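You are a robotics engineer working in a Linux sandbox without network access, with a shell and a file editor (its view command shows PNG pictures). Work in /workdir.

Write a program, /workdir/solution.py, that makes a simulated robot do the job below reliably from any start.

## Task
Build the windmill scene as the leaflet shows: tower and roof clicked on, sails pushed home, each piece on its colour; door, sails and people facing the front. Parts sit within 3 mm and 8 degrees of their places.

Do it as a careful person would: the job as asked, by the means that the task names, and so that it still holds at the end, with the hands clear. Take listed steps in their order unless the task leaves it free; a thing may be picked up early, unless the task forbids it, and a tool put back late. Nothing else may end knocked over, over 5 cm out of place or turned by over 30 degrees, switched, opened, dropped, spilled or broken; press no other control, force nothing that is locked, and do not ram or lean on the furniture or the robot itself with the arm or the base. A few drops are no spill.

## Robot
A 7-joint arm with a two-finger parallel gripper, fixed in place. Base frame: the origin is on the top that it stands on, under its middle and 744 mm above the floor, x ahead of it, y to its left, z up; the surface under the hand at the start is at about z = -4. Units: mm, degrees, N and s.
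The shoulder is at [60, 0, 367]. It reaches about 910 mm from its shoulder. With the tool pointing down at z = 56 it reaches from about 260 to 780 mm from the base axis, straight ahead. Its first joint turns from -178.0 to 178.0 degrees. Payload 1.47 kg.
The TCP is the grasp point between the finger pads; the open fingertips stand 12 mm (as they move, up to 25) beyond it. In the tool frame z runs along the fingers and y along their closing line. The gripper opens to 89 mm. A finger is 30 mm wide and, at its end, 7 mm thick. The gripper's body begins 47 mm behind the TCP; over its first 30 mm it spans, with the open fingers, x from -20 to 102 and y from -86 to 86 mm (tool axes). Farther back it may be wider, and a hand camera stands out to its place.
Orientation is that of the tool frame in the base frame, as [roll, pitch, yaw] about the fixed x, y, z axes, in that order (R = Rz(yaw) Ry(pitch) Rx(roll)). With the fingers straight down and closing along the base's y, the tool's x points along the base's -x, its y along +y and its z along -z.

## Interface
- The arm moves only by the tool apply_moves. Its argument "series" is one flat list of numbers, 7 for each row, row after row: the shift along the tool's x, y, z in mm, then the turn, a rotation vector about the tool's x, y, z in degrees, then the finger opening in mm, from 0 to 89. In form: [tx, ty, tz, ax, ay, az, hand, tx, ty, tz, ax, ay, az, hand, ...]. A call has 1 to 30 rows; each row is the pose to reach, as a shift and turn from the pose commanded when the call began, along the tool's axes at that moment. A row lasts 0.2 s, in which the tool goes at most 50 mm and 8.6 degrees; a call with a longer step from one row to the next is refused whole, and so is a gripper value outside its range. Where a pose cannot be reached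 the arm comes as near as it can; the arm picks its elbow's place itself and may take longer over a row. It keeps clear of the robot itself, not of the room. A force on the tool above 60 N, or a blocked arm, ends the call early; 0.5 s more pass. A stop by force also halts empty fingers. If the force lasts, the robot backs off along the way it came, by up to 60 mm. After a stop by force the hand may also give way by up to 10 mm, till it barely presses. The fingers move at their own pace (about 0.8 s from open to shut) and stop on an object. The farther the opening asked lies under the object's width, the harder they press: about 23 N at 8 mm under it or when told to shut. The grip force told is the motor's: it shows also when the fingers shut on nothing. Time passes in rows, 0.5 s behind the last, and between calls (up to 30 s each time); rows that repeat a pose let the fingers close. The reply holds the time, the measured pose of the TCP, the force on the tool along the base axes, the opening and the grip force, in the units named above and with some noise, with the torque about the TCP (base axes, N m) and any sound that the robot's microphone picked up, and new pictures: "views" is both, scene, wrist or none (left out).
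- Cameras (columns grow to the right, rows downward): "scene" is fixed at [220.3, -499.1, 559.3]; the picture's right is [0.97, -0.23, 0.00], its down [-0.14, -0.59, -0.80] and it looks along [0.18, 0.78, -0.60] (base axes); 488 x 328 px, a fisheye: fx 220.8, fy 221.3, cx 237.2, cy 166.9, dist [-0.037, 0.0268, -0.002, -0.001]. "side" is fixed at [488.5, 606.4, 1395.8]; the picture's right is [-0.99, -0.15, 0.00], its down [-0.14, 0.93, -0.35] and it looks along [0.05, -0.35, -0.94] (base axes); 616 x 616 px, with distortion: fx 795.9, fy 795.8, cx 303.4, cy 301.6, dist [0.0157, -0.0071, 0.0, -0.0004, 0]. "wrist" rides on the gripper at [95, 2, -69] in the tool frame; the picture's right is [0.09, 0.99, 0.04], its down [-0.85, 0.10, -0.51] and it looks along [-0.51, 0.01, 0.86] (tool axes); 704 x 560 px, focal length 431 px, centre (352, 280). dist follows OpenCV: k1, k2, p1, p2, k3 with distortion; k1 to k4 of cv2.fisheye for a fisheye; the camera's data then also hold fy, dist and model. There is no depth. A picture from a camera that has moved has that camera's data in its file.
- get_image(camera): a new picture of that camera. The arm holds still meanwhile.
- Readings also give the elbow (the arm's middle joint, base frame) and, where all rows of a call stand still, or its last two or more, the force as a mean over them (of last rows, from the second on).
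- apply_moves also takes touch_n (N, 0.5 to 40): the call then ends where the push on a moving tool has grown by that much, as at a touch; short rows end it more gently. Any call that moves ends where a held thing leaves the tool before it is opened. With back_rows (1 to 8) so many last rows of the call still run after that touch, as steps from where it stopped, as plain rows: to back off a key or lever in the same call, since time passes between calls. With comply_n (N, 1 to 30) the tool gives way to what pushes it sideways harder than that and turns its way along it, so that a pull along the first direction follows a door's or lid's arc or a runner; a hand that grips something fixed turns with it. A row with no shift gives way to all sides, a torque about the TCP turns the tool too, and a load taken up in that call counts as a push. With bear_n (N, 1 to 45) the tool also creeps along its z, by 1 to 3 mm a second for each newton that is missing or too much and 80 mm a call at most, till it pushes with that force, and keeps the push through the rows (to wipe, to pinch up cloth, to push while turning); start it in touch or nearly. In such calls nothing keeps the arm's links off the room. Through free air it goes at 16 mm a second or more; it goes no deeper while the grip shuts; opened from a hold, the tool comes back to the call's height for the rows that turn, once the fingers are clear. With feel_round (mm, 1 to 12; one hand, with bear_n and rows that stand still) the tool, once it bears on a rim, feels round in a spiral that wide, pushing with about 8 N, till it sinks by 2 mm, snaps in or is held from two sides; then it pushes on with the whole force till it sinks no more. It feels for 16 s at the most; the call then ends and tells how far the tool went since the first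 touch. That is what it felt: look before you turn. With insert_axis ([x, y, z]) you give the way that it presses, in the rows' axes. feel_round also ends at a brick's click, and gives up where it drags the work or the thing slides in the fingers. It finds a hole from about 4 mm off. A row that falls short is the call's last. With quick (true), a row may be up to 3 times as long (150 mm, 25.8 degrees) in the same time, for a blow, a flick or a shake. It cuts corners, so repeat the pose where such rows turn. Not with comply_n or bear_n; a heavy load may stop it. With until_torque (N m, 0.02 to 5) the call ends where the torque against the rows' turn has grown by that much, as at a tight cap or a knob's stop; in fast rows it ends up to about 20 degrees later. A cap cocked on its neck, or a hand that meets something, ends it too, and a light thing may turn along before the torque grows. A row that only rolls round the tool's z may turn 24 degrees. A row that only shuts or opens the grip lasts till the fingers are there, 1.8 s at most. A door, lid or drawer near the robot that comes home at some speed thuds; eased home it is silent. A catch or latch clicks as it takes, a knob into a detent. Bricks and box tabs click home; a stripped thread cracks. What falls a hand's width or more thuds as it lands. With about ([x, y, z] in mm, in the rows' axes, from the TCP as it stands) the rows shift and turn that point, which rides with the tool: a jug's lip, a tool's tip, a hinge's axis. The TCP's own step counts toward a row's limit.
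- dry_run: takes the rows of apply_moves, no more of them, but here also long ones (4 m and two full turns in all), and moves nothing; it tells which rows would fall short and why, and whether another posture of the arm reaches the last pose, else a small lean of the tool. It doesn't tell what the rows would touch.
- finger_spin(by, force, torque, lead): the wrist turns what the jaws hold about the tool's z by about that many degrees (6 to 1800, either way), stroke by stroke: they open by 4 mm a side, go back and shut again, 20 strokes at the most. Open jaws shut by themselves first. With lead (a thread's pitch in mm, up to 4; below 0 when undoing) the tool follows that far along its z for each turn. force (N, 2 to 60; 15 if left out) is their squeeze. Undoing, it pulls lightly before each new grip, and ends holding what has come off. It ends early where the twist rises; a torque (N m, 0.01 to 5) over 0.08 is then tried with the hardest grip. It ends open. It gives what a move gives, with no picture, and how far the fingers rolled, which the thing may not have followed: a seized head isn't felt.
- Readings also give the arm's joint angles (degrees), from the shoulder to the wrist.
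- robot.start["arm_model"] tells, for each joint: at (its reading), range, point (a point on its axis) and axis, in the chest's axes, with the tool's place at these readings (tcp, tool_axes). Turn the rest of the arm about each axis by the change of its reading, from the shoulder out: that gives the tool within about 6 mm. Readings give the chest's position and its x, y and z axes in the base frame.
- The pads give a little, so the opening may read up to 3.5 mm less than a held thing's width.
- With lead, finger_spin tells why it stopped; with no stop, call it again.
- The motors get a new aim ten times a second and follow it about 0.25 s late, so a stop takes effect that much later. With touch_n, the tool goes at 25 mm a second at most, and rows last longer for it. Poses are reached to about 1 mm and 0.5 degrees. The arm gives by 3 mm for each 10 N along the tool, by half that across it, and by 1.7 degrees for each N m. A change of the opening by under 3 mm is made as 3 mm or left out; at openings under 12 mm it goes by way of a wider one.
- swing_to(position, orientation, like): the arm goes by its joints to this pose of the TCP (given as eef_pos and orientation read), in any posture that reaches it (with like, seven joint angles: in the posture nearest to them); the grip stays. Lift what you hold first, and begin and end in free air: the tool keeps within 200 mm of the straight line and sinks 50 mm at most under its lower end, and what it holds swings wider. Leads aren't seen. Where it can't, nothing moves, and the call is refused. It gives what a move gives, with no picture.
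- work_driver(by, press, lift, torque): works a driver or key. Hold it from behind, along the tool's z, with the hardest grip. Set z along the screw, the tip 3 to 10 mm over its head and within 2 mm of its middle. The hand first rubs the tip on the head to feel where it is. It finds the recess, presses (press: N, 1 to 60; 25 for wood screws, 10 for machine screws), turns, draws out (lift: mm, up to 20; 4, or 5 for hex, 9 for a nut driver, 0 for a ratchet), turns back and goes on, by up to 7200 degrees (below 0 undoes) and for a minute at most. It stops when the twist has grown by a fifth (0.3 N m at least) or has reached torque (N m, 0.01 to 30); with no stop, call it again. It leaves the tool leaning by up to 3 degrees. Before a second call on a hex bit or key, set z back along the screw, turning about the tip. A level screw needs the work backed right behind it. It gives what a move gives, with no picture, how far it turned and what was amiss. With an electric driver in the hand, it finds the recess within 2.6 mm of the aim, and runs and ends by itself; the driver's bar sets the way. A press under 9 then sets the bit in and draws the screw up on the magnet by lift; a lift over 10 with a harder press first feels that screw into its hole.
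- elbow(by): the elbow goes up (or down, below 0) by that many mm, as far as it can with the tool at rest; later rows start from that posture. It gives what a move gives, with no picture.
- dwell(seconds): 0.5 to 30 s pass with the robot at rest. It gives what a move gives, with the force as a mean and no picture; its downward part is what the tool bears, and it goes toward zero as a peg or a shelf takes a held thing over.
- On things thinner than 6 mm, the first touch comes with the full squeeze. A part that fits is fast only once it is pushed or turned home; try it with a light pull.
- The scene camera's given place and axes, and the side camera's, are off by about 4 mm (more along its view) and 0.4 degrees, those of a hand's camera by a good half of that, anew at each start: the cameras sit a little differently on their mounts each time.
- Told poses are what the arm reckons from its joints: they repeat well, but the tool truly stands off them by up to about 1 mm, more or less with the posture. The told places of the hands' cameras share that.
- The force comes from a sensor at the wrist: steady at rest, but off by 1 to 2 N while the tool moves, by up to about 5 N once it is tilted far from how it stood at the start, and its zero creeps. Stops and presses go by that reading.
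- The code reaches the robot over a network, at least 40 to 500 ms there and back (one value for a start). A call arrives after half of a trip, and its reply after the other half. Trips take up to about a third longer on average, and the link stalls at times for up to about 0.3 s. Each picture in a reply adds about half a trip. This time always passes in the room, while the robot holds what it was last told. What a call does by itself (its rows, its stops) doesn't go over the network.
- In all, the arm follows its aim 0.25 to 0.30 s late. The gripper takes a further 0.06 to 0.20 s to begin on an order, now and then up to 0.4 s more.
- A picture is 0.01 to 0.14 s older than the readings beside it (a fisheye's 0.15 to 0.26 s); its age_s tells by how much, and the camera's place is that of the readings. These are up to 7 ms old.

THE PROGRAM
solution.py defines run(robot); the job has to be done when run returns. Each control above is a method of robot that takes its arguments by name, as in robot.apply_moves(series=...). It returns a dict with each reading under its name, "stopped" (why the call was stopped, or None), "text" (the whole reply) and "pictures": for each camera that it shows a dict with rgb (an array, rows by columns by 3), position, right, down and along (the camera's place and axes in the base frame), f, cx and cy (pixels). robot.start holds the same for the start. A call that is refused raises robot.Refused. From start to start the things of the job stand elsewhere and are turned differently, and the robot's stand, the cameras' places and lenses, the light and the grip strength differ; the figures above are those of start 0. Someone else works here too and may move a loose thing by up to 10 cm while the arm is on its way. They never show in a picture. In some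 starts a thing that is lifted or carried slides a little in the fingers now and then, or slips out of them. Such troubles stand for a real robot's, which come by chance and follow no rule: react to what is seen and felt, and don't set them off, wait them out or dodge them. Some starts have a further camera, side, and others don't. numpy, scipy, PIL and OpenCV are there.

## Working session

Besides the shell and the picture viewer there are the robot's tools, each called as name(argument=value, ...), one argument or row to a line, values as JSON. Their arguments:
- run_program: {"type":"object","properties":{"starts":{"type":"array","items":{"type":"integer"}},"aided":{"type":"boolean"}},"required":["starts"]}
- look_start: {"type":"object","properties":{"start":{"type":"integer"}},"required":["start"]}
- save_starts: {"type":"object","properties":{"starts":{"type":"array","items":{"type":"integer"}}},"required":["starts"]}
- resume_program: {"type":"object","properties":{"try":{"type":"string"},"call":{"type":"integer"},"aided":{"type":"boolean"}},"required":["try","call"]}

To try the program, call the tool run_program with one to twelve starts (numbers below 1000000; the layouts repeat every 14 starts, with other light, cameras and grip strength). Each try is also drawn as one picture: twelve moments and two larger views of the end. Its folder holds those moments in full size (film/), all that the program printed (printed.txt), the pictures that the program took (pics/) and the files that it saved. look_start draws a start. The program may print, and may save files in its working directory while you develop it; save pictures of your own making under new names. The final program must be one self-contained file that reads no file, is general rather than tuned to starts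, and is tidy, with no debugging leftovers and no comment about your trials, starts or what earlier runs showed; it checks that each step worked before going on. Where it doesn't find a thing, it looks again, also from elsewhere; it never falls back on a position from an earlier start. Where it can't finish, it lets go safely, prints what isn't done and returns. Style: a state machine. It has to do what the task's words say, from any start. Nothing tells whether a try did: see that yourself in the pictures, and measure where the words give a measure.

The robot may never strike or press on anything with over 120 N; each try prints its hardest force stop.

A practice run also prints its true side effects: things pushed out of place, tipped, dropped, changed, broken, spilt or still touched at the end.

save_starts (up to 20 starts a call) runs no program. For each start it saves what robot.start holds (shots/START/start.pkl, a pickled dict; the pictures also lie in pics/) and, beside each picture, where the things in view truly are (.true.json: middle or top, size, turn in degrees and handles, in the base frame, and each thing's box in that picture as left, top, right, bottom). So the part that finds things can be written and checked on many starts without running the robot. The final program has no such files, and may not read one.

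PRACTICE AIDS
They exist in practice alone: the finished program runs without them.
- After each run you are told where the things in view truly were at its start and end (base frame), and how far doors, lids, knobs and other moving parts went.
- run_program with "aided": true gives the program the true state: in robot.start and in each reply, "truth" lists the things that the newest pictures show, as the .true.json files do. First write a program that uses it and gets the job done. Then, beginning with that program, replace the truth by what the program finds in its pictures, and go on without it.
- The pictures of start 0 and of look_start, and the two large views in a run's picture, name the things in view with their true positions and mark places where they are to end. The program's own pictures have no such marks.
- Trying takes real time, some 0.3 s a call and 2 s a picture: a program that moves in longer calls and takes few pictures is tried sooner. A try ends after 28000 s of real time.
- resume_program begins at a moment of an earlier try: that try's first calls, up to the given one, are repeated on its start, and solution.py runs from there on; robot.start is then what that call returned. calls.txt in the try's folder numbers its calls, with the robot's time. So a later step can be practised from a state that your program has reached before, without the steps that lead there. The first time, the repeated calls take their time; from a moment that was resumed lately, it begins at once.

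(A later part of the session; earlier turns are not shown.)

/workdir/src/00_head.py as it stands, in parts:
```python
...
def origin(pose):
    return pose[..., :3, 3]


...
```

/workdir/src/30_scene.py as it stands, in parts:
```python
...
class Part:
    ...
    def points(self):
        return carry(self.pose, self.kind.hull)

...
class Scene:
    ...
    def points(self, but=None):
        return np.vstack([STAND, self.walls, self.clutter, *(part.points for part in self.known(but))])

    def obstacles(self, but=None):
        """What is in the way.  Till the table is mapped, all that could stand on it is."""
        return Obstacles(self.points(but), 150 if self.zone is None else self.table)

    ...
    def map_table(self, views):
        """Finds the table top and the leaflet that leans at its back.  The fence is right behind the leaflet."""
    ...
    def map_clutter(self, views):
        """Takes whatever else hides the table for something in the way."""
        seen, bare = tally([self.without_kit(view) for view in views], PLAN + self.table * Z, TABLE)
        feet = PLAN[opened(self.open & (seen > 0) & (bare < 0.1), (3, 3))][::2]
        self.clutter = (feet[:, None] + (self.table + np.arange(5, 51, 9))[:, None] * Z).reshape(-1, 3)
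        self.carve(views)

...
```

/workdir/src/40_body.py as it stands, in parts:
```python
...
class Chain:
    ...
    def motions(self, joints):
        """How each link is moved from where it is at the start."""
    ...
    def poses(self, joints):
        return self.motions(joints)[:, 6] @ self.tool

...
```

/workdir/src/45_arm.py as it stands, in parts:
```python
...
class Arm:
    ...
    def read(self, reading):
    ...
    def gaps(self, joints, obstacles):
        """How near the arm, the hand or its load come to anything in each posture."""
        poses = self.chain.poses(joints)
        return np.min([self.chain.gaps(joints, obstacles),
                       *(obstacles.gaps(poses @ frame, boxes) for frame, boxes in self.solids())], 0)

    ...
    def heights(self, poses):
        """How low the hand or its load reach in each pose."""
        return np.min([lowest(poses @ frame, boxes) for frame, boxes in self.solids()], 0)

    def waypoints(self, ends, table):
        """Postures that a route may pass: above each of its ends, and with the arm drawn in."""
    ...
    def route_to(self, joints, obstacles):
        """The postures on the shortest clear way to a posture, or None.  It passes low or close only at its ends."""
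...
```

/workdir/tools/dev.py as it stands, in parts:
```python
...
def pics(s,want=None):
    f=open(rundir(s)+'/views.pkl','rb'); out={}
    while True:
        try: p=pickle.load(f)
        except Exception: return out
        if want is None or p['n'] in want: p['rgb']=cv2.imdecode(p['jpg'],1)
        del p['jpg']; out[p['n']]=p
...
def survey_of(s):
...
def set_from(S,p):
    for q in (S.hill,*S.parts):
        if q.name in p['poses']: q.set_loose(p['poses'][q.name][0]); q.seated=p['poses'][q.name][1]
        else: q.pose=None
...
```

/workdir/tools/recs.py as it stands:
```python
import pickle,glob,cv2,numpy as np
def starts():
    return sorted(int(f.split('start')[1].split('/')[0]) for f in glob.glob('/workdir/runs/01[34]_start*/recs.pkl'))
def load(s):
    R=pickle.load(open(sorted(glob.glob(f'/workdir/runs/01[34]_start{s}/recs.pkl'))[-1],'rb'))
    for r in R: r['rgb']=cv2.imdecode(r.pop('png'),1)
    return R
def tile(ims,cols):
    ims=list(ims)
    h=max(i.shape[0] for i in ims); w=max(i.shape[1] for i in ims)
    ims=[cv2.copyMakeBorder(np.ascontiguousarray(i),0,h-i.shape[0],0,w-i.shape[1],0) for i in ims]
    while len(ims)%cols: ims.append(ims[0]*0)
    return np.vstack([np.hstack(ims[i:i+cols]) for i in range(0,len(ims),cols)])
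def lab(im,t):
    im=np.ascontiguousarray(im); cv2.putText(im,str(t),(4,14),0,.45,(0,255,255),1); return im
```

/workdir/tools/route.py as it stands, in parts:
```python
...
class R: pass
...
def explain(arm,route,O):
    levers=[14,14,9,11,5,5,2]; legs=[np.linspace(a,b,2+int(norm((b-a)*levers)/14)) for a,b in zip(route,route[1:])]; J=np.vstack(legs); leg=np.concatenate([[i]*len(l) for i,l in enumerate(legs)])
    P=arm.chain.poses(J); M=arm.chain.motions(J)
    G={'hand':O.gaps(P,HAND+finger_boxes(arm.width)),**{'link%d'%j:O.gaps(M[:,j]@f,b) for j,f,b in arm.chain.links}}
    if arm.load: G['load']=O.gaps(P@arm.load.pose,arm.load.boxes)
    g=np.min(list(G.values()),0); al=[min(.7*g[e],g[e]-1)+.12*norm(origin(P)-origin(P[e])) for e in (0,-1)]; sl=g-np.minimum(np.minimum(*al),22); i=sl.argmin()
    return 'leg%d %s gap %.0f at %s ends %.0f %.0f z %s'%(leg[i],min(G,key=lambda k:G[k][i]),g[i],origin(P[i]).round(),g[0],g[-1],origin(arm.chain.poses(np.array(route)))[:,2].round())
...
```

View /workdir/tmp/a.png

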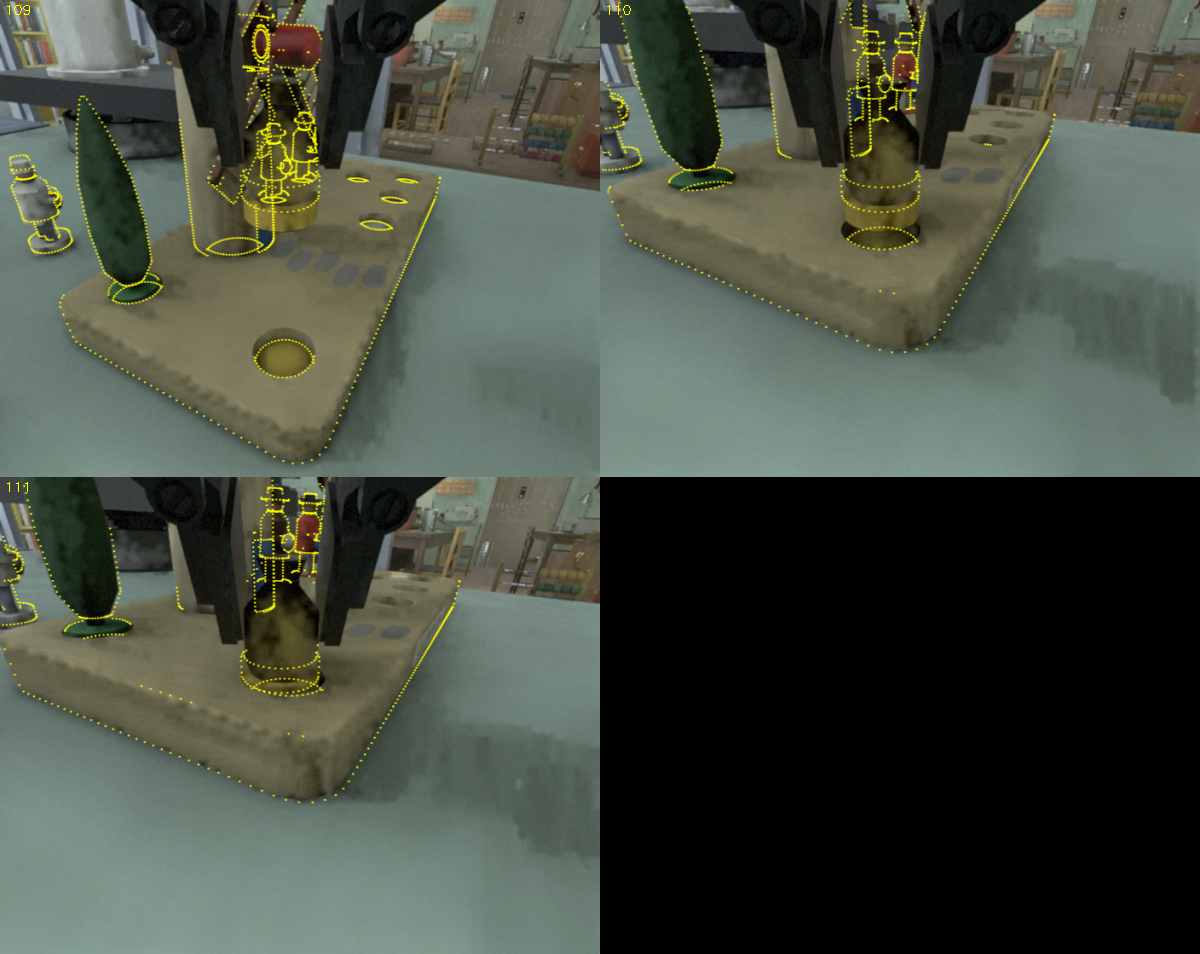

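resume_program(
  try="024_start103",
  call=612,
)

```text
start 103: the program ran to its end; ended at 930 s after 0 calls; force stops 0; side effects: wm miller is still touched; picture: runs/026_start103/film.png
truly, at the start (base frame, mm): plaster hill middle [502.0, 255.0, 6.0], turned 133.0 degrees; sail cross middle [805.0, 324.0, 36.0], turned -85.0 degrees; clay cypress middle [396.0, -94.0, 47.0], turned -152.0 degrees; clay cypress middle [271.0, 54.0, 47.0], turned -159.0 degrees; brown shepherd figure middle [460.0, 69.0, 29.0], turned 58.0 degrees; red drummer figure middle [227.0, -211.0, 29.0], turned -115.0 degrees; clay well middle [246.0, -28.0, 9.0], turned 166.0 degrees; clay sack middle [391.0, -160.0, 17.0], turned 1.0 degrees; white miller figure middle [331.0, -59.0, 29.0], turned -68.0 degrees; purple lavender seller figure middle [554.0, -1.0, 29.0], turned 130.0 degrees; blue water carrier figure middle [368.0, 133.0, 29.0], turned 175.0 degrees; mill tower middle [603.0, 404.0, 21.0], turned -162.0 degrees; mill roof middle [699.0, 537.0, 27.0], turned -90.0 degrees; leaflet middle [676.0, -93.0, 130.0], turned -136.0 degrees; sail holder middle [805.0, 324.0, 17.0], turned -109.0 degrees
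truly, at the end (base frame, mm): plaster hill middle [502.0, 251.0, 6.0], turned 132.0 degrees; sail cross middle [534.0, 202.0, 134.0], turned -38.0 degrees; clay cypress middle [553.0, 125.0, 63.0], turned -136.0 degrees; clay cypress middle [382.0, 315.0, 63.0], turned -152.0 degrees; brown shepherd figure middle [458.0, 233.0, 45.0], turned 131.0 degrees; red drummer figure middle [420.0, 275.0, 45.0], turned 130.0 degrees; clay well middle [433.0, 329.0, 25.0], turned -171.0 degrees; clay sack middle [621.0, 186.0, 32.0], turned 100.0 degrees; white miller figure middle [323.0, 29.0, 101.0], turned -107.0 degrees; purple lavender seller figure middle [489.0, 338.0, 45.0], turned 131.0 degrees; blue water carrier figure middle [452.0, 378.0, 45.0], turned 131.0 degrees; mill tower middle [516.0, 186.0, 65.0], turned 131.0 degrees; mill roof middle [516.0, 186.0, 145.0], turned 132.0 degrees; leaflet middle [676.0, -93.0, 130.0], turned -136.0 degrees
taken
```

```bash
cd /workdir && cat runs/026_start103/printed.txt; ls runs/024_start103/pics | tail -5; ls runs/026_start103 runs/026_start103/pics
```

```text
taken
742_wrist.png
744_wrist.json
744_wrist.png
746_wrist.json
746_wrist.png
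runs/026_start103:
calls.txt
film
film.png
pics
printed.txt
solution.py
state.pkl

runs/026_start103/pics:
667_wrist.json
667_wrist.png
```

View /workdir/runs/026_start103/film.png

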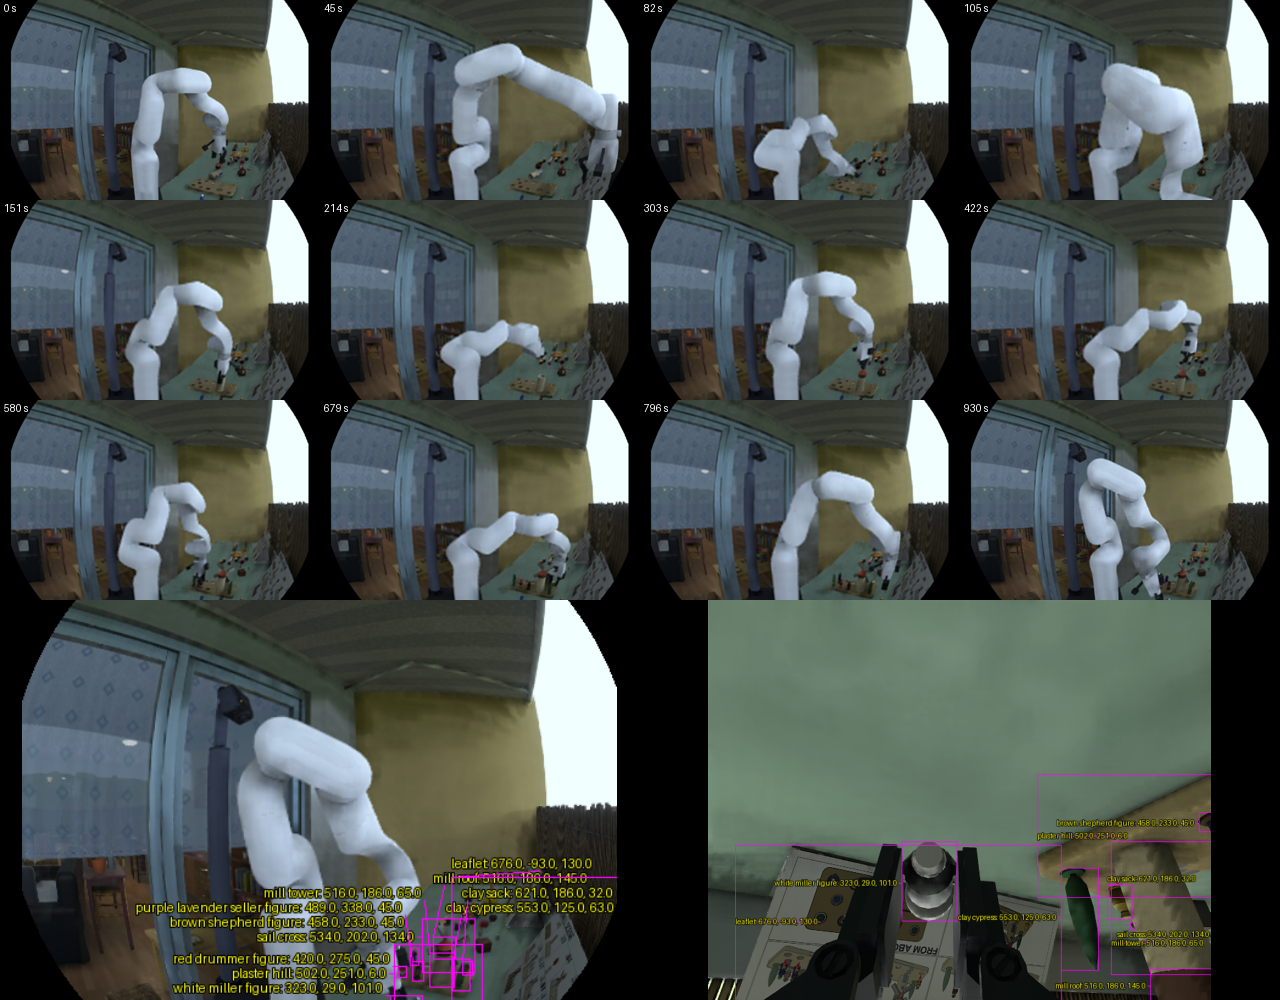

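```bash
cd /workdir/tools && cat > t40.py <<'E'
from dev import *
st=pickle.load(open('/workdir/runs/026_start103/state.pkl','rb')); print({k:v for k,v in st.items() if k not in('arm_model','text')})
E
python t40.py; ls ../shots | head -50; ls ../runs/025_start103
```

```text
{'stopped': None, 'time_s': 929.8, 'eef_pos': [304.0, 34.2, 126.0], 'orientation': [179.2, 23.8, 162.8], 'contact_force': [0.1, -0.2, -1.4], 'moment': [-0.01, -0.07, -0.01], 'grip_width': 22.3, 'gripper_force': 28.0, 'joint angles': [-22.0, -13.4, 22.6, 170.5, -126.1, 1.7, -36.2], 'elbow': [48.1, 26.9, 663.2], 'chest position': [0.1, 0.1, 367.0], 'chest axes': [[1.0, 0.0, 0.0], [0.0, 1.0, 0.0], [0.0, 0.0, 1.0]], 'taken': ''}
0
1
10
1000
1001
11
12
13
14
15
16
17
18
19
2
20
21
22
23
24
25
26
27
28
29
3
30
31
4
5
6
7
8
9
calls.txt
film
film.png
log.txt
pics
printed.txt
solution.py
views.pkl
```

```bash
cd /workdir/tools && cat > t40.py <<'E'
from dev import *
from route import R, explain
st=pickle.load(open('/workdir/runs/026_start103/state.pkl','rb'))
s0=pickle.load(open('/workdir/shots/5/start.pkl','rb'))
P,V,S=survey_of('025_start103'); S.map_table(V); S.map_clutter(V)
P=pics('025_start103',[]); last=P[max(P)]; set_from(S,last)
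for p in S.parts:
    if p.name=='miller': p.pose=None; mil=p
r=R(); r.start=s0; arm=Arm(r); arm.read(st); arm.aim=arm.pose
print(arm.chain.limits, origin(arm.chain.poses(arm.joints[None])))
pickle.dump((S.points(),S.table),open('/workdir/tmp/o103.pkl','wb'))
O=S.obstacles()
j=np.array([arm.joints[0], -30, 0, 110, 0, 70, 0]); ends=np.array([arm.joints,j])
print('gaps',arm.gaps(ends,O), arm.heights(arm.chain.poses(ends)))
M=arm.chain.motions(ends); print({j:O.gaps(M[:,j]@f,b) for j,f,b in arm.chain.links},O.gaps(arm.chain.poses(ends),HAND))
W=np.array(arm.waypoints(ends,O.table)); print(np.c_[W,origin(arm.chain.poses(W)),arm.gaps(W,O)].round())
print(arm.route_to(j,O))
print(explain(arm,[arm.joints,j],O))
for w in W: print(explain(arm,[arm.joints,w],O))
E
python t40.py
```

```text
[[-175. -116. -175.   -3. -175.  -95. -175.]
 [ 175.  118.  175.  181.  175.  178.  175.]] [[303.29  34.59 125.52]]
gaps [30.   26.24] [ 97.13 578.56]
{2: array([30.  , 26.24]), 4: array([30., 30.]), 5: array([30., 30.])} [30. 30.]
[[ -52.  -40.   49.  171. -113.  -27.  -46.  303.   35.  172.   -8.]
 [ -46.  -47.   42.  176. -118.  -30.  -43.  271.   30.  172.  -43.]
 [ -58.  -37.   55.  167. -111.  -26.  -48.  326.   38.  172.    6.]
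 [ -58.  -58.   41.  159. -131.  -55.  -33.  303.   35.  277.  -47.]
 [ -46.  -78.   19.  171. -150.  -66.  -29.  198.   20.  277.  -55.]
 [ -71.  -48.   57.  146. -126.  -50.  -30.  378.   45.  277.    6.]
 [ -63.  -59.   34.  143. -140.  -70.  -29.  303.   35.  377.  -41.]
 [ -43.  -81.    1.  156. -168.  -85.  -25.  129.   10.  377.  -56.]
 [ -83.  -47.   59.  123. -132.  -65.  -22.  428.   52.  377.   30.]
 [ -22.  -29.    0.  108.    0.   72.   -0.  442. -154.  617.   30.]
 [ -22.  -30.    0.  109.    0.   72.    0.  435. -152.  617.   24.]
 [ -22.  -28.   -0.  107.    0.   71.   -0.  447. -156.  617.   30.]
 [ -22.  -29.    0.  108.    0.   72.   -0.  442. -154.  617.   30.]
 [ -22.  -30.    0.  109.    0.   72.    0.  435. -152.  617.   24.]
 [ -22.  -28.   -0.  107.    0.   71.   -0.  447. -156.  617.   30.]
 [ -22.  -29.    0.  108.    0.   72.   -0.  442. -154.  617.   30.]
 [ -22.  -30.    0.  109.    0.   72.    0.  435. -152.  617.   24.]
 [ -22.  -28.   -0.  107.    0.   71.   -0.  447. -156.  617.   30.]
 [ -22.  -20.    0.  132.    0.   68.  -36.  405. -139.  357.   30.]
 [ -22.   -3.    0.  106.    0.   77.  -36.  490. -174.  414.   30.]
 [ -22.    2.    0.  118.    0.   60.  -36.  500. -178.  307.   30.]
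 [ -22.  -20.    0.  132.    0.   68.  -18.  405. -139.  357.   30.]
 [ -22.   -3.    0.  106.    0.   77.  -18.  490. -174.  414.   30.]
 [ -22.    2.    0.  118.    0.   60.  -18.  499. -178.  307.   30.]
 [ -22.  -20.    0.  132.    0.   68.    0.  404. -139.  357.   30.]
 [ -22.   -3.    0.  106.    0.   77.    0.  490. -174.  414.   30.]
 [ -22.    2.    0.  118.    0.   60.    0.  499. -178.  307.   30.]]
None
leg0 link2 gap 29 at [ 448. -171.  585.] ends 30 26 z [126. 607.]
leg0 link2 gap -8 at [303.  35. 172.] ends 30 -8 z [126. 172.]
leg0 link2 gap -43 at [271.  30. 172.] ends 30 -43 z [126. 172.]
leg0 link2 gap 6 at [326.  38. 172.] ends 30 6 z [126. 172.]
leg0 link2 gap -51 at [306.  35. 275.] ends 30 -47 z [126. 277.]
leg0 link2 gap -55 at [284.  26. 224.] ends 30 -55 z [126. 277.]
leg0 link2 gap -2 at [381.  43. 267.] ends 30 6 z [126. 277.]
leg0 link2 gap -49 at [320.  30. 359.] ends 30 -41 z [126. 377.]
leg0 link2 gap -55 at [290.  15. 281.] ends 30 -56 z [126. 377.]
leg0 link2 gap 14 at [430.  40. 337.] ends 30 30 z [126. 377.]
leg0 hand gap 30 at [316.  31. 131.] ends 30 30 z [126. 617.]
leg0 link2 gap 28 at [ 444. -173.  590.] ends 30 24 z [126. 617.]
leg0 hand gap 30 at [316.  31. 131.] ends 30 30 z [126. 617.]
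leg0 hand gap 30 at [316.  31. 131.] ends 30 30 z [126. 617.]
leg0 link2 gap 28 at [ 444. -173.  590.] ends 30 24 z [126. 617.]
leg0 hand gap 30 at [316.  31. 131.] ends 30 30 z [126. 617.]
leg0 hand gap 30 at [316.  31. 131.] ends 30 30 z [126. 617.]
leg0 link2 gap 28 at [ 444. -173.  590.] ends 30 24 z [126. 617.]
leg0 hand gap 30 at [316.  31. 131.] ends 30 30 z [126. 617.]
leg0 hand gap 30 at [315.  31. 130.] ends 30 30 z [126. 357.]
leg0 hand gap 30 at [315.  32. 130.] ends 30 30 z [126. 414.]
leg0 hand gap 30 at [314.  32. 129.] ends 30 30 z [126. 307.]
leg0 hand gap 30 at [315.  31. 130.] ends 30 30 z [126. 357.]
leg0 hand gap 30 at [315.  32. 130.] ends 30 30 z [126. 414.]
leg0 hand gap 30 at [314.  32. 129.] ends 30 30 z [126. 307.]
leg0 hand gap 30 at [315.  31. 130.] ends 30 30 z [126. 357.]
leg0 hand gap 30 at [315.  32. 130.] ends 30 30 z [126. 414.]
leg0 hand gap 30 at [314.  32. 129.] ends 30 30 z [126. 307.]
```

```bash
cd /workdir && grep -h "FEEL" runs/02[0-5]_*/log.txt | sed -E 's/.* w [0-9.]+ //; s/FEEL.*//; s/[0-9]+\.?[0-9]*/N/g' | sort | uniq -c | sort -rn | cut -c1-260; grep -c FEEL runs/02[0-5]_*/log.txt | grep -v ":0"; cat src/15_kit.py | sed -n 95,170p
```

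```text
     29   
     16 stopped in row N: it sank and bears again, or is held from two sides; the commanded pose is now the measured one  
runs/020_start69/log.txt:5
runs/020_start71/log.txt:1
runs/021_start73/log.txt:1
runs/021_start76/log.txt:1
runs/022_start82/log.txt:1
runs/022_start85/log.txt:3
runs/022_start87/log.txt:1
runs/023_start66/log.txt:1
runs/023_start90/log.txt:8
runs/023_start96/log.txt:1
runs/025_start103/log.txt:9
runs/025_start107/log.txt:8
runs/025_start108/log.txt:1
runs/025_start109/log.txt:4
}


SPIN_STEP = ROUND = 15
SPINS = np.arange(0, 360, SPIN_STEP)


class Kind:
    """A sort of part.  It is described in kit units and keeps its measures in mm.

    paints, middle: its main paints, and the height at which they are looked for
    tilts: the ways it can rest
    period: the turn about its axis after which it looks the same
    sunk: how deep it goes into its seat
    width: how thick it is between the fingers
    holds: how far down the fingertips may reach, and how far they may then be turned from its sides; best first
    marks: the paint of its back, then the paints that only its front has
    press: for a part that has to be pressed home, the height at which the fingertips bear on it, and their opening
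    slack: how far it may shift and turn in the fingers: across the pads, between them and along its axis
    """

    def __init__(self, scale, skins, paints, middle, tilts=(0,), period=360, sunk=0, width=0, holds=(), marks=(),
                 press=(), slack=(FIXED, 1, 2, FIXED, 2, 2)):
        self.shape, self.seated = Shape(skins, scale), Shape(skins, scale, sunk) if sunk else None
        self.paints, self.marks = ([PAINT[name] for name in names] for names in (paints, marks))
        self.middle, self.sunk, self.width = scale * middle * Z, scale * sunk, scale * width
        self.holds = [(scale * height, leeway) for height, leeway in holds]
        self.press = [scale * length for length in press]
        self.period, self.spins, self.slack, self.hull = period, period == 90, slack, self.shape.hull
        self.height, self.radius = self.hull[:, 2].max(), norm(self.hull[:, :2]).max()
        self.rests = [self.resting(tilt) for tilt in tilts]

    def resting(self, tilt):
        """The poses in which it rests at this tilt, with its middle over the origin."""
        step = 15 if self.spins or not tilt else 45
        yaw, roll = lattice((0, 345 if tilt else 0, 15), (0, max(self.period - step, 0), step)).T
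        poses = turn(Z, yaw) @ turn(Y, tilt) @ turn(Z, roll) @ shift(-self.middle)
        return shift(-carry(poses, self.hull)[..., 2].min(1)[:, None] * Z) @ poses

    @cached_property
    def boxes(self):
        """Boxes round its slices."""
        slices = np.round(self.hull[:, 2] / 12)
        return [(*np.ravel([piece.min(0), piece.max(0)], "F"), 1)
                for piece in (self.hull[slices == level] for level in np.unique(slices))]


def hill_kind(scale):
    return Kind(scale, hill_skins(), ["plaster"], HILL_TOP)


def part_kinds(scale):
    small = {"sunk": HILL_TOP - SPOT_FLOOR, "width": 15.6}
    cypress = Kind(scale, cypress_skins(), ["green"], 30, [0, 90], ROUND, holds=[(22, 90), (28, 90), (36, 90)], **small)
    kinds = {
        "tower": Kind(scale, tower_skins(), ["stone"], 38, [0, 91], sunk=6.9, width=33, holds=[(38, 90), (48, 90)],
                      marks=["stone", "door"], press=(73, 22)),
        "roof": Kind(scale, roof_skins(), ["tile"], 25, [0, 46, 83, 131], sunk=6, width=35, holds=[(11, 90), (16, 90)],
                     marks=["timber", "brass"], press=(41, 0)),
        "sails": Kind(scale, sails_skins(), ["knob"], 35, [0, 36, 160], 90, sunk=22, width=11.4,
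                      holds=[(32, 90), (34, 90)], slack=(0.2, 0.5, 0.2, FIXED, 0.1, 2)),
        "left cypress": cypress, "right cypress": cypress,
        "sack": Kind(scale, sack_skins(), ["sacking"], 13, [0, 92], ROUND, holds=[(9, 90), (13, 90)], **small),
        "well": Kind(scale, well_skins(), ["slate", "water"], 9, [0, 90], ROUND, holds=[(9, 90), (12, 90)], **small),
    }
    for name, looks in FIGURES.items():
        coat, legs, _, _, load = looks[:5]
        kinds[name] = Kind(scale, figure_skins(*looks), [coat], 22, [0, 93], holds=[(20, 15), (27, 90)],
                           marks=[coat, load] if legs else [coat, load, "linen"], **small)
    return kinds
```

```bash
cd /workdir && cat src/20_view.py
```

```text
# ---------------------------------------------------------------- pictures

Matches = namedtuple("Matches", "point pixel normal length merit")
Fit = namedtuple("Fit", "numbers support")
Sighting = namedtuple("Sighting", "pose quality")


def camera_pose(picture):
    pose = shift(picture["position"])
    pose[:3, :3] = Rotation.from_matrix(np.stack([picture[k] for k in ("right", "down", "along")], 1)).as_matrix()
    return pose


class View:
    """One picture of the wrist camera.  Its methods take points in the camera's frame."""

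    def __init__(self, camera, picture, opening):
        self.camera, self.told, self.rgb = camera, camera_pose(picture), picture["rgb"]
        self.focal, self.centre = picture["f"], np.array([picture["cx"], picture["cy"]]) - 0.5
        self.tool = self.told @ inverse(camera.mount)
        self.clear = np.pad(np.ones(np.subtract(self.rgb.shape[:2], 6), np.uint8), 3)
        for box in finger_boxes(opening):
            self.cover(carry(inverse(self.pose) @ self.tool, box_corners(box)))

    @property
    def pose(self):
        return self.told @ self.camera.fix

    def colours(self):
        return cv2.GaussianBlur(np.float32(self.rgb), (0, 0), 0.8) * np.float32(self.camera.gain)

    @cached_property
    def codes(self):
        return colour_code(self.colours())

    def cast_on(self, shape, paint, pose):
        """How far the tone of a thing's paint is off, at each patch in view."""
        points = painted(shape, paint, self, pose).middle
        return tone_of(self.colours().reshape(-1, 3)[self.index(points[self.shows(points)])]) - TONES[paint]

    def tinted(self, shape, paint, pose):
        """This view with its tint shifted a little, so that a thing looks more like its paint."""
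        view, casts = copy(self), self.cast_on(shape, paint, pose) - self.camera.cast
        if len(casts):
            view.codes = colour_code(self.colours(), np.clip(np.median(casts, 0), -0.12, 0.12) * [0, 1, 1])
        return view

    def pixels(self, points):
        return self.centre + self.focal * points[..., :2] / np.maximum(points[..., 2:], 1)

    def cover(self, points):
        """Marks the outline of a convex thing as telling nothing about what is looked for."""
        if points[:, 2].min() > 5:
            cv2.fillConvexPoly(self.clear, cv2.convexHull(np.int32(np.round(self.pixels(points)))), 0)

    def behind(self, things):
        """This view with things, pairs of a shape and its pose, covered."""
        view = copy(self)
        view.codes, view.clear = self.codes, self.clear.copy()
        for shape, pose in things:
            for piece in shape.pieces:
                view.cover(carry(inverse(self.pose) @ pose, piece))
        view.clear = cv2.erode(view.clear, np.ones((5, 5), np.uint8))
        return view

    def index(self, points):
        """The numbers of the pixels that show these points; beyond the border, those of the border."""
        zoom = self.focal / np.maximum(points[..., 2], 1)
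        column, row = (np.clip(points[..., i] * zoom + float(self.centre[i] + 0.5), 0, count - 1).astype(np.int32)
                       for i, count in enumerate(self.clear.shape[::-1]))
        return row * self.clear.shape[1] + column

    def shows(self, points):
        return self.clear.take(self.index(points)) > 0

    def sample(self, points, paint):
        """Whether each point is in clear view, and how like the paint it looks."""
        index = self.index(points)
        clear = self.clear.take(index)
        return clear, clear * self.camera.likeness[paint, self.codes.take(index)]

    def match_outline(self, shape, frame, reach):
        """For each outline edge in view, the best fitting change of colour within reach pixels of it."""
        index, left, right = shape.outline_seen(origin(inverse(frame)))
        point, tangent = shape.edges.middle[index], shape.edges.tangent[index]
        pixel = self.pixels(carry(frame, point))
        run = self.pixels(carry(frame, point + tangent / 2)) - self.pixels(carry(frame, point - tangent / 2))
        shown = self.shows(carry(frame, point)) & (norm(run) > 0.1)
        point, left, right, pixel, run = (a[shown] for a in (point, left, right, pixel, run))
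        normal, length = unit(run)[:, ::-1] * [-1, 1], np.minimum(norm(run), 4)
        if not len(point):
            return Matches(point, pixel, normal, length, length)
        steps = np.arange(-reach - 2, reach + 2.1, 0.5)
        line = pixel[:, None] + steps[:, None] * normal[:, None]
        colour = np.mean([cv2.remap(self.rgb, np.float32(line + k * unit(run)[:, None]), None, cv2.INTER_LINEAR)
                          for k in (-1, 0, 1)], 0, np.float32) * np.float32(self.camera.gain)
        change = colour[:, 5:-1] - colour[:, 1:-5]
        shade = unit(colour[:, 3:-3] + 4)
        slope = norm(2 * change - 1.55 * shade * dot(change, shade)[..., None])
        before, here, after = slope[:, :-2], slope[:, 1:-1], slope[:, 2:]
        contrast = here / (colour[:, 4:-4].mean(2) + 25)
        code, likeness, agreement = colour_code(colour), self.camera.likeness, 0
        for paint, own, other in ((left, code[:, :-8], code[:, 8:]), (right, code[:, 8:], code[:, :-8])):
            agreement = agreement + likeness[paint[:, None], own] * (1 - 0.8 * likeness[paint[:, None], other])
        agreement /= ((left >= 0).astype(int) + (right >= 0))[:, None]
        peak = (here >= before) & (here > after)
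        merit = peak * contrast ** 2 / (contrast ** 2 + 0.12 ** 2) * np.sqrt(0.02 + agreement)
        row, best = np.arange(len(point)), (merit * np.exp(-0.5 * (steps[4:-4] / reach) ** 2)).argmax(1)
        before, here, after = before[row, best], here[row, best], after[row, best]
        fine = np.clip(0.25 * (after - before) / np.maximum(2 * here - before - after, 1e-6), -0.25, 0.25)
        return Matches(point, pixel + (steps[4:-4][best] + fine)[:, None] * normal, normal, length, merit[row, best])


def fit_outline(shape, views, frames_for, spread, reaches):
    """Finds the numbers for which frames_for(numbers), the shape's frames in the cameras, suit the pictures.

    The numbers are expected within their spread of zero, but clear pictures overrule that.
    """
    spread = np.asarray(spread, float)
    numbers = np.zeros(len(spread))
    for reach in reaches:
        frames = frames_for(numbers)
        slopes = np.array([(frames_for(numbers + step) - frames) / 1e-4 for step in 1e-4 * np.eye(len(spread))])
        matches = [view.match_outline(shape, frame, reach) for view, frame in zip(views, frames)]
        rows, misses = [], []
        for view, frame, slope, match in zip(views, frames, slopes.swapaxes(0, 1), matches):
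            local = carry(frame, match.point)
            pull = np.c_[match.normal, -dot(match.normal, local[:, :2]) / local[:, 2]] * view.focal / local[:, 2:]
            rows.append(dot(carry(slope, match.point), pull).T)
            misses.append(dot(match.pixel - view.pixels(local), match.normal))
        rows, misses, match = np.vstack(rows), np.concatenate(misses), joined(matches)
        step = 0 * numbers
        for tolerance in np.maximum(reach / np.arange(2, 8), 0.5):
            trust = match.length * match.merit / (1 + ((misses - rows @ step) / tolerance) ** 2)
            prior = 4 / (spread ** 2 + (numbers + step) ** 2 / 4)
            information = (rows.T * trust) @ rows + np.diag(prior)
            step = np.linalg.solve(information, (rows.T * trust) @ misses - prior * numbers)
        numbers = numbers + step
    support = match.length * match.merit @ np.exp(-0.5 * (misses - rows @ step) ** 2) / (match.length.sum() + 20)
    return Fit(numbers, support)


SPOKES = np.float32(heading(np.arange(0, 360, 30))[:, :2])


def resemblance(shape, views, poses, least_seen=0.7):
    """How well the pictures suit each pose, from 0 to 1: the right paints within the outline, and not round it."""
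    total, weight = np.zeros((2, len(poses)))
    for view in views:
        frames = np.float32(inverse(view.pose) @ poses)
        nearest = (np.einsum("ni,nij->nj", origin(frames), frames[:, :3, :3]) @ SIGHTS.T).argmin(1)
        places, paints = (table[nearest] for table in shape.samples)
        points = carry(frames, places)
        clear, like = view.sample(points, paints)
        rim = np.arange(len(poses))[:, None], (SPOKES @ view.pixels(points).swapaxes(1, 2)).argmax(2)
        spill = view.sample(points[rim] + np.pad(7 * SPOKES, ((0, 0), (0, 1))), paints[rim])
        total += like.mean(1) * (1 - 0.8 * spill[1].sum(1) / (spill[0].sum(1) + 1))
        weight += clear.mean(1)
    return total / np.maximum(weight, least_seen)


def sight(shape, views, pose, pivot, spread, reaches=(5, 3, 2)):
    """The pose near this one that suits the pictures best, and how well they bear out its outline and paints."""
    if not views:
        return Sighting(pose, 0)
    cameras = inverse(np.array([view.pose for view in views]))
    fit = fit_outline(shape, views, lambda twist: cameras @ twisted(pose, twist, pivot), spread, reaches)
    pose = twisted(pose, fit.numbers, pivot)
    return Sighting(pose, np.sqrt(fit.support * resemblance(shape, views, pose[None], 0.3)[0]))


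def climb(shape, views, poses, middle, jitter):
    """Improves the best of some poses by ever smaller random steps.  Gives the best found, and its resemblance."""
    random, scores = np.random.default_rng(0), resemblance(shape, views, poses)
    for count, size in ((8, 1), (8, 0.8), (5, 0.6), (3, 0.45), (2, 0.3), (1, 0.2)):
        best = np.resize(poses[np.argsort(-scores)[:count]], (120 // count, count, 4, 4))
        twists = size * np.multiply(jitter, random.normal(size=best.shape[:2] + (6,)))
        twists[0] = 0
        tried = twisted(best, twists, shift(carry(best, middle)))
        scores = resemblance(shape, views, tried.reshape(-1, 4, 4)).reshape(-1, count)
        poses, scores = tried[scores.argmax(0), np.arange(count)], scores.max(0)
    return poses[0], scores[0]


def spun(kind, pose):
    """The pose; for the sails, which spin easily, also others that are turned about their axis."""
    return pose @ turn(Z, np.arange(-42, 43, 6) if kind.spins else [0])


def painted(shape, paints, view, pose):
    """The patches of some paints that a view sees, placed in its camera's frame; their areas are shares of them all."""
    patches, frame = pick(shape.patches, np.isin(shape.patches.paint, paints)), inverse(view.pose) @ pose
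    seen = shape.patches_seen(origin(inverse(frame)), patches)
    return seen._replace(middle=carry(frame, seen.middle), area=seen.area / patches.area.sum())


def front_evidence(kind, view, poses):
    """For each pose, how far a picture shows the marks of the front just where they would be."""
    back, *marks = kind.marks
    if kind.press:
        view = view.tinted(kind.shape, back, poses[0])
    evidence = np.zeros(len(poses))
    for row, pose in enumerate(poses):
        seen = painted(kind.shape, marks, view, pose)
        clear, like = view.sample(seen.middle, seen.paint)
        evidence[row] = seen.area @ (like * like / (like + view.sample(seen.middle, back)[1] + 0.05) - 0.35 * clear)
    return np.maximum(evidence, 0.3 * evidence)
```

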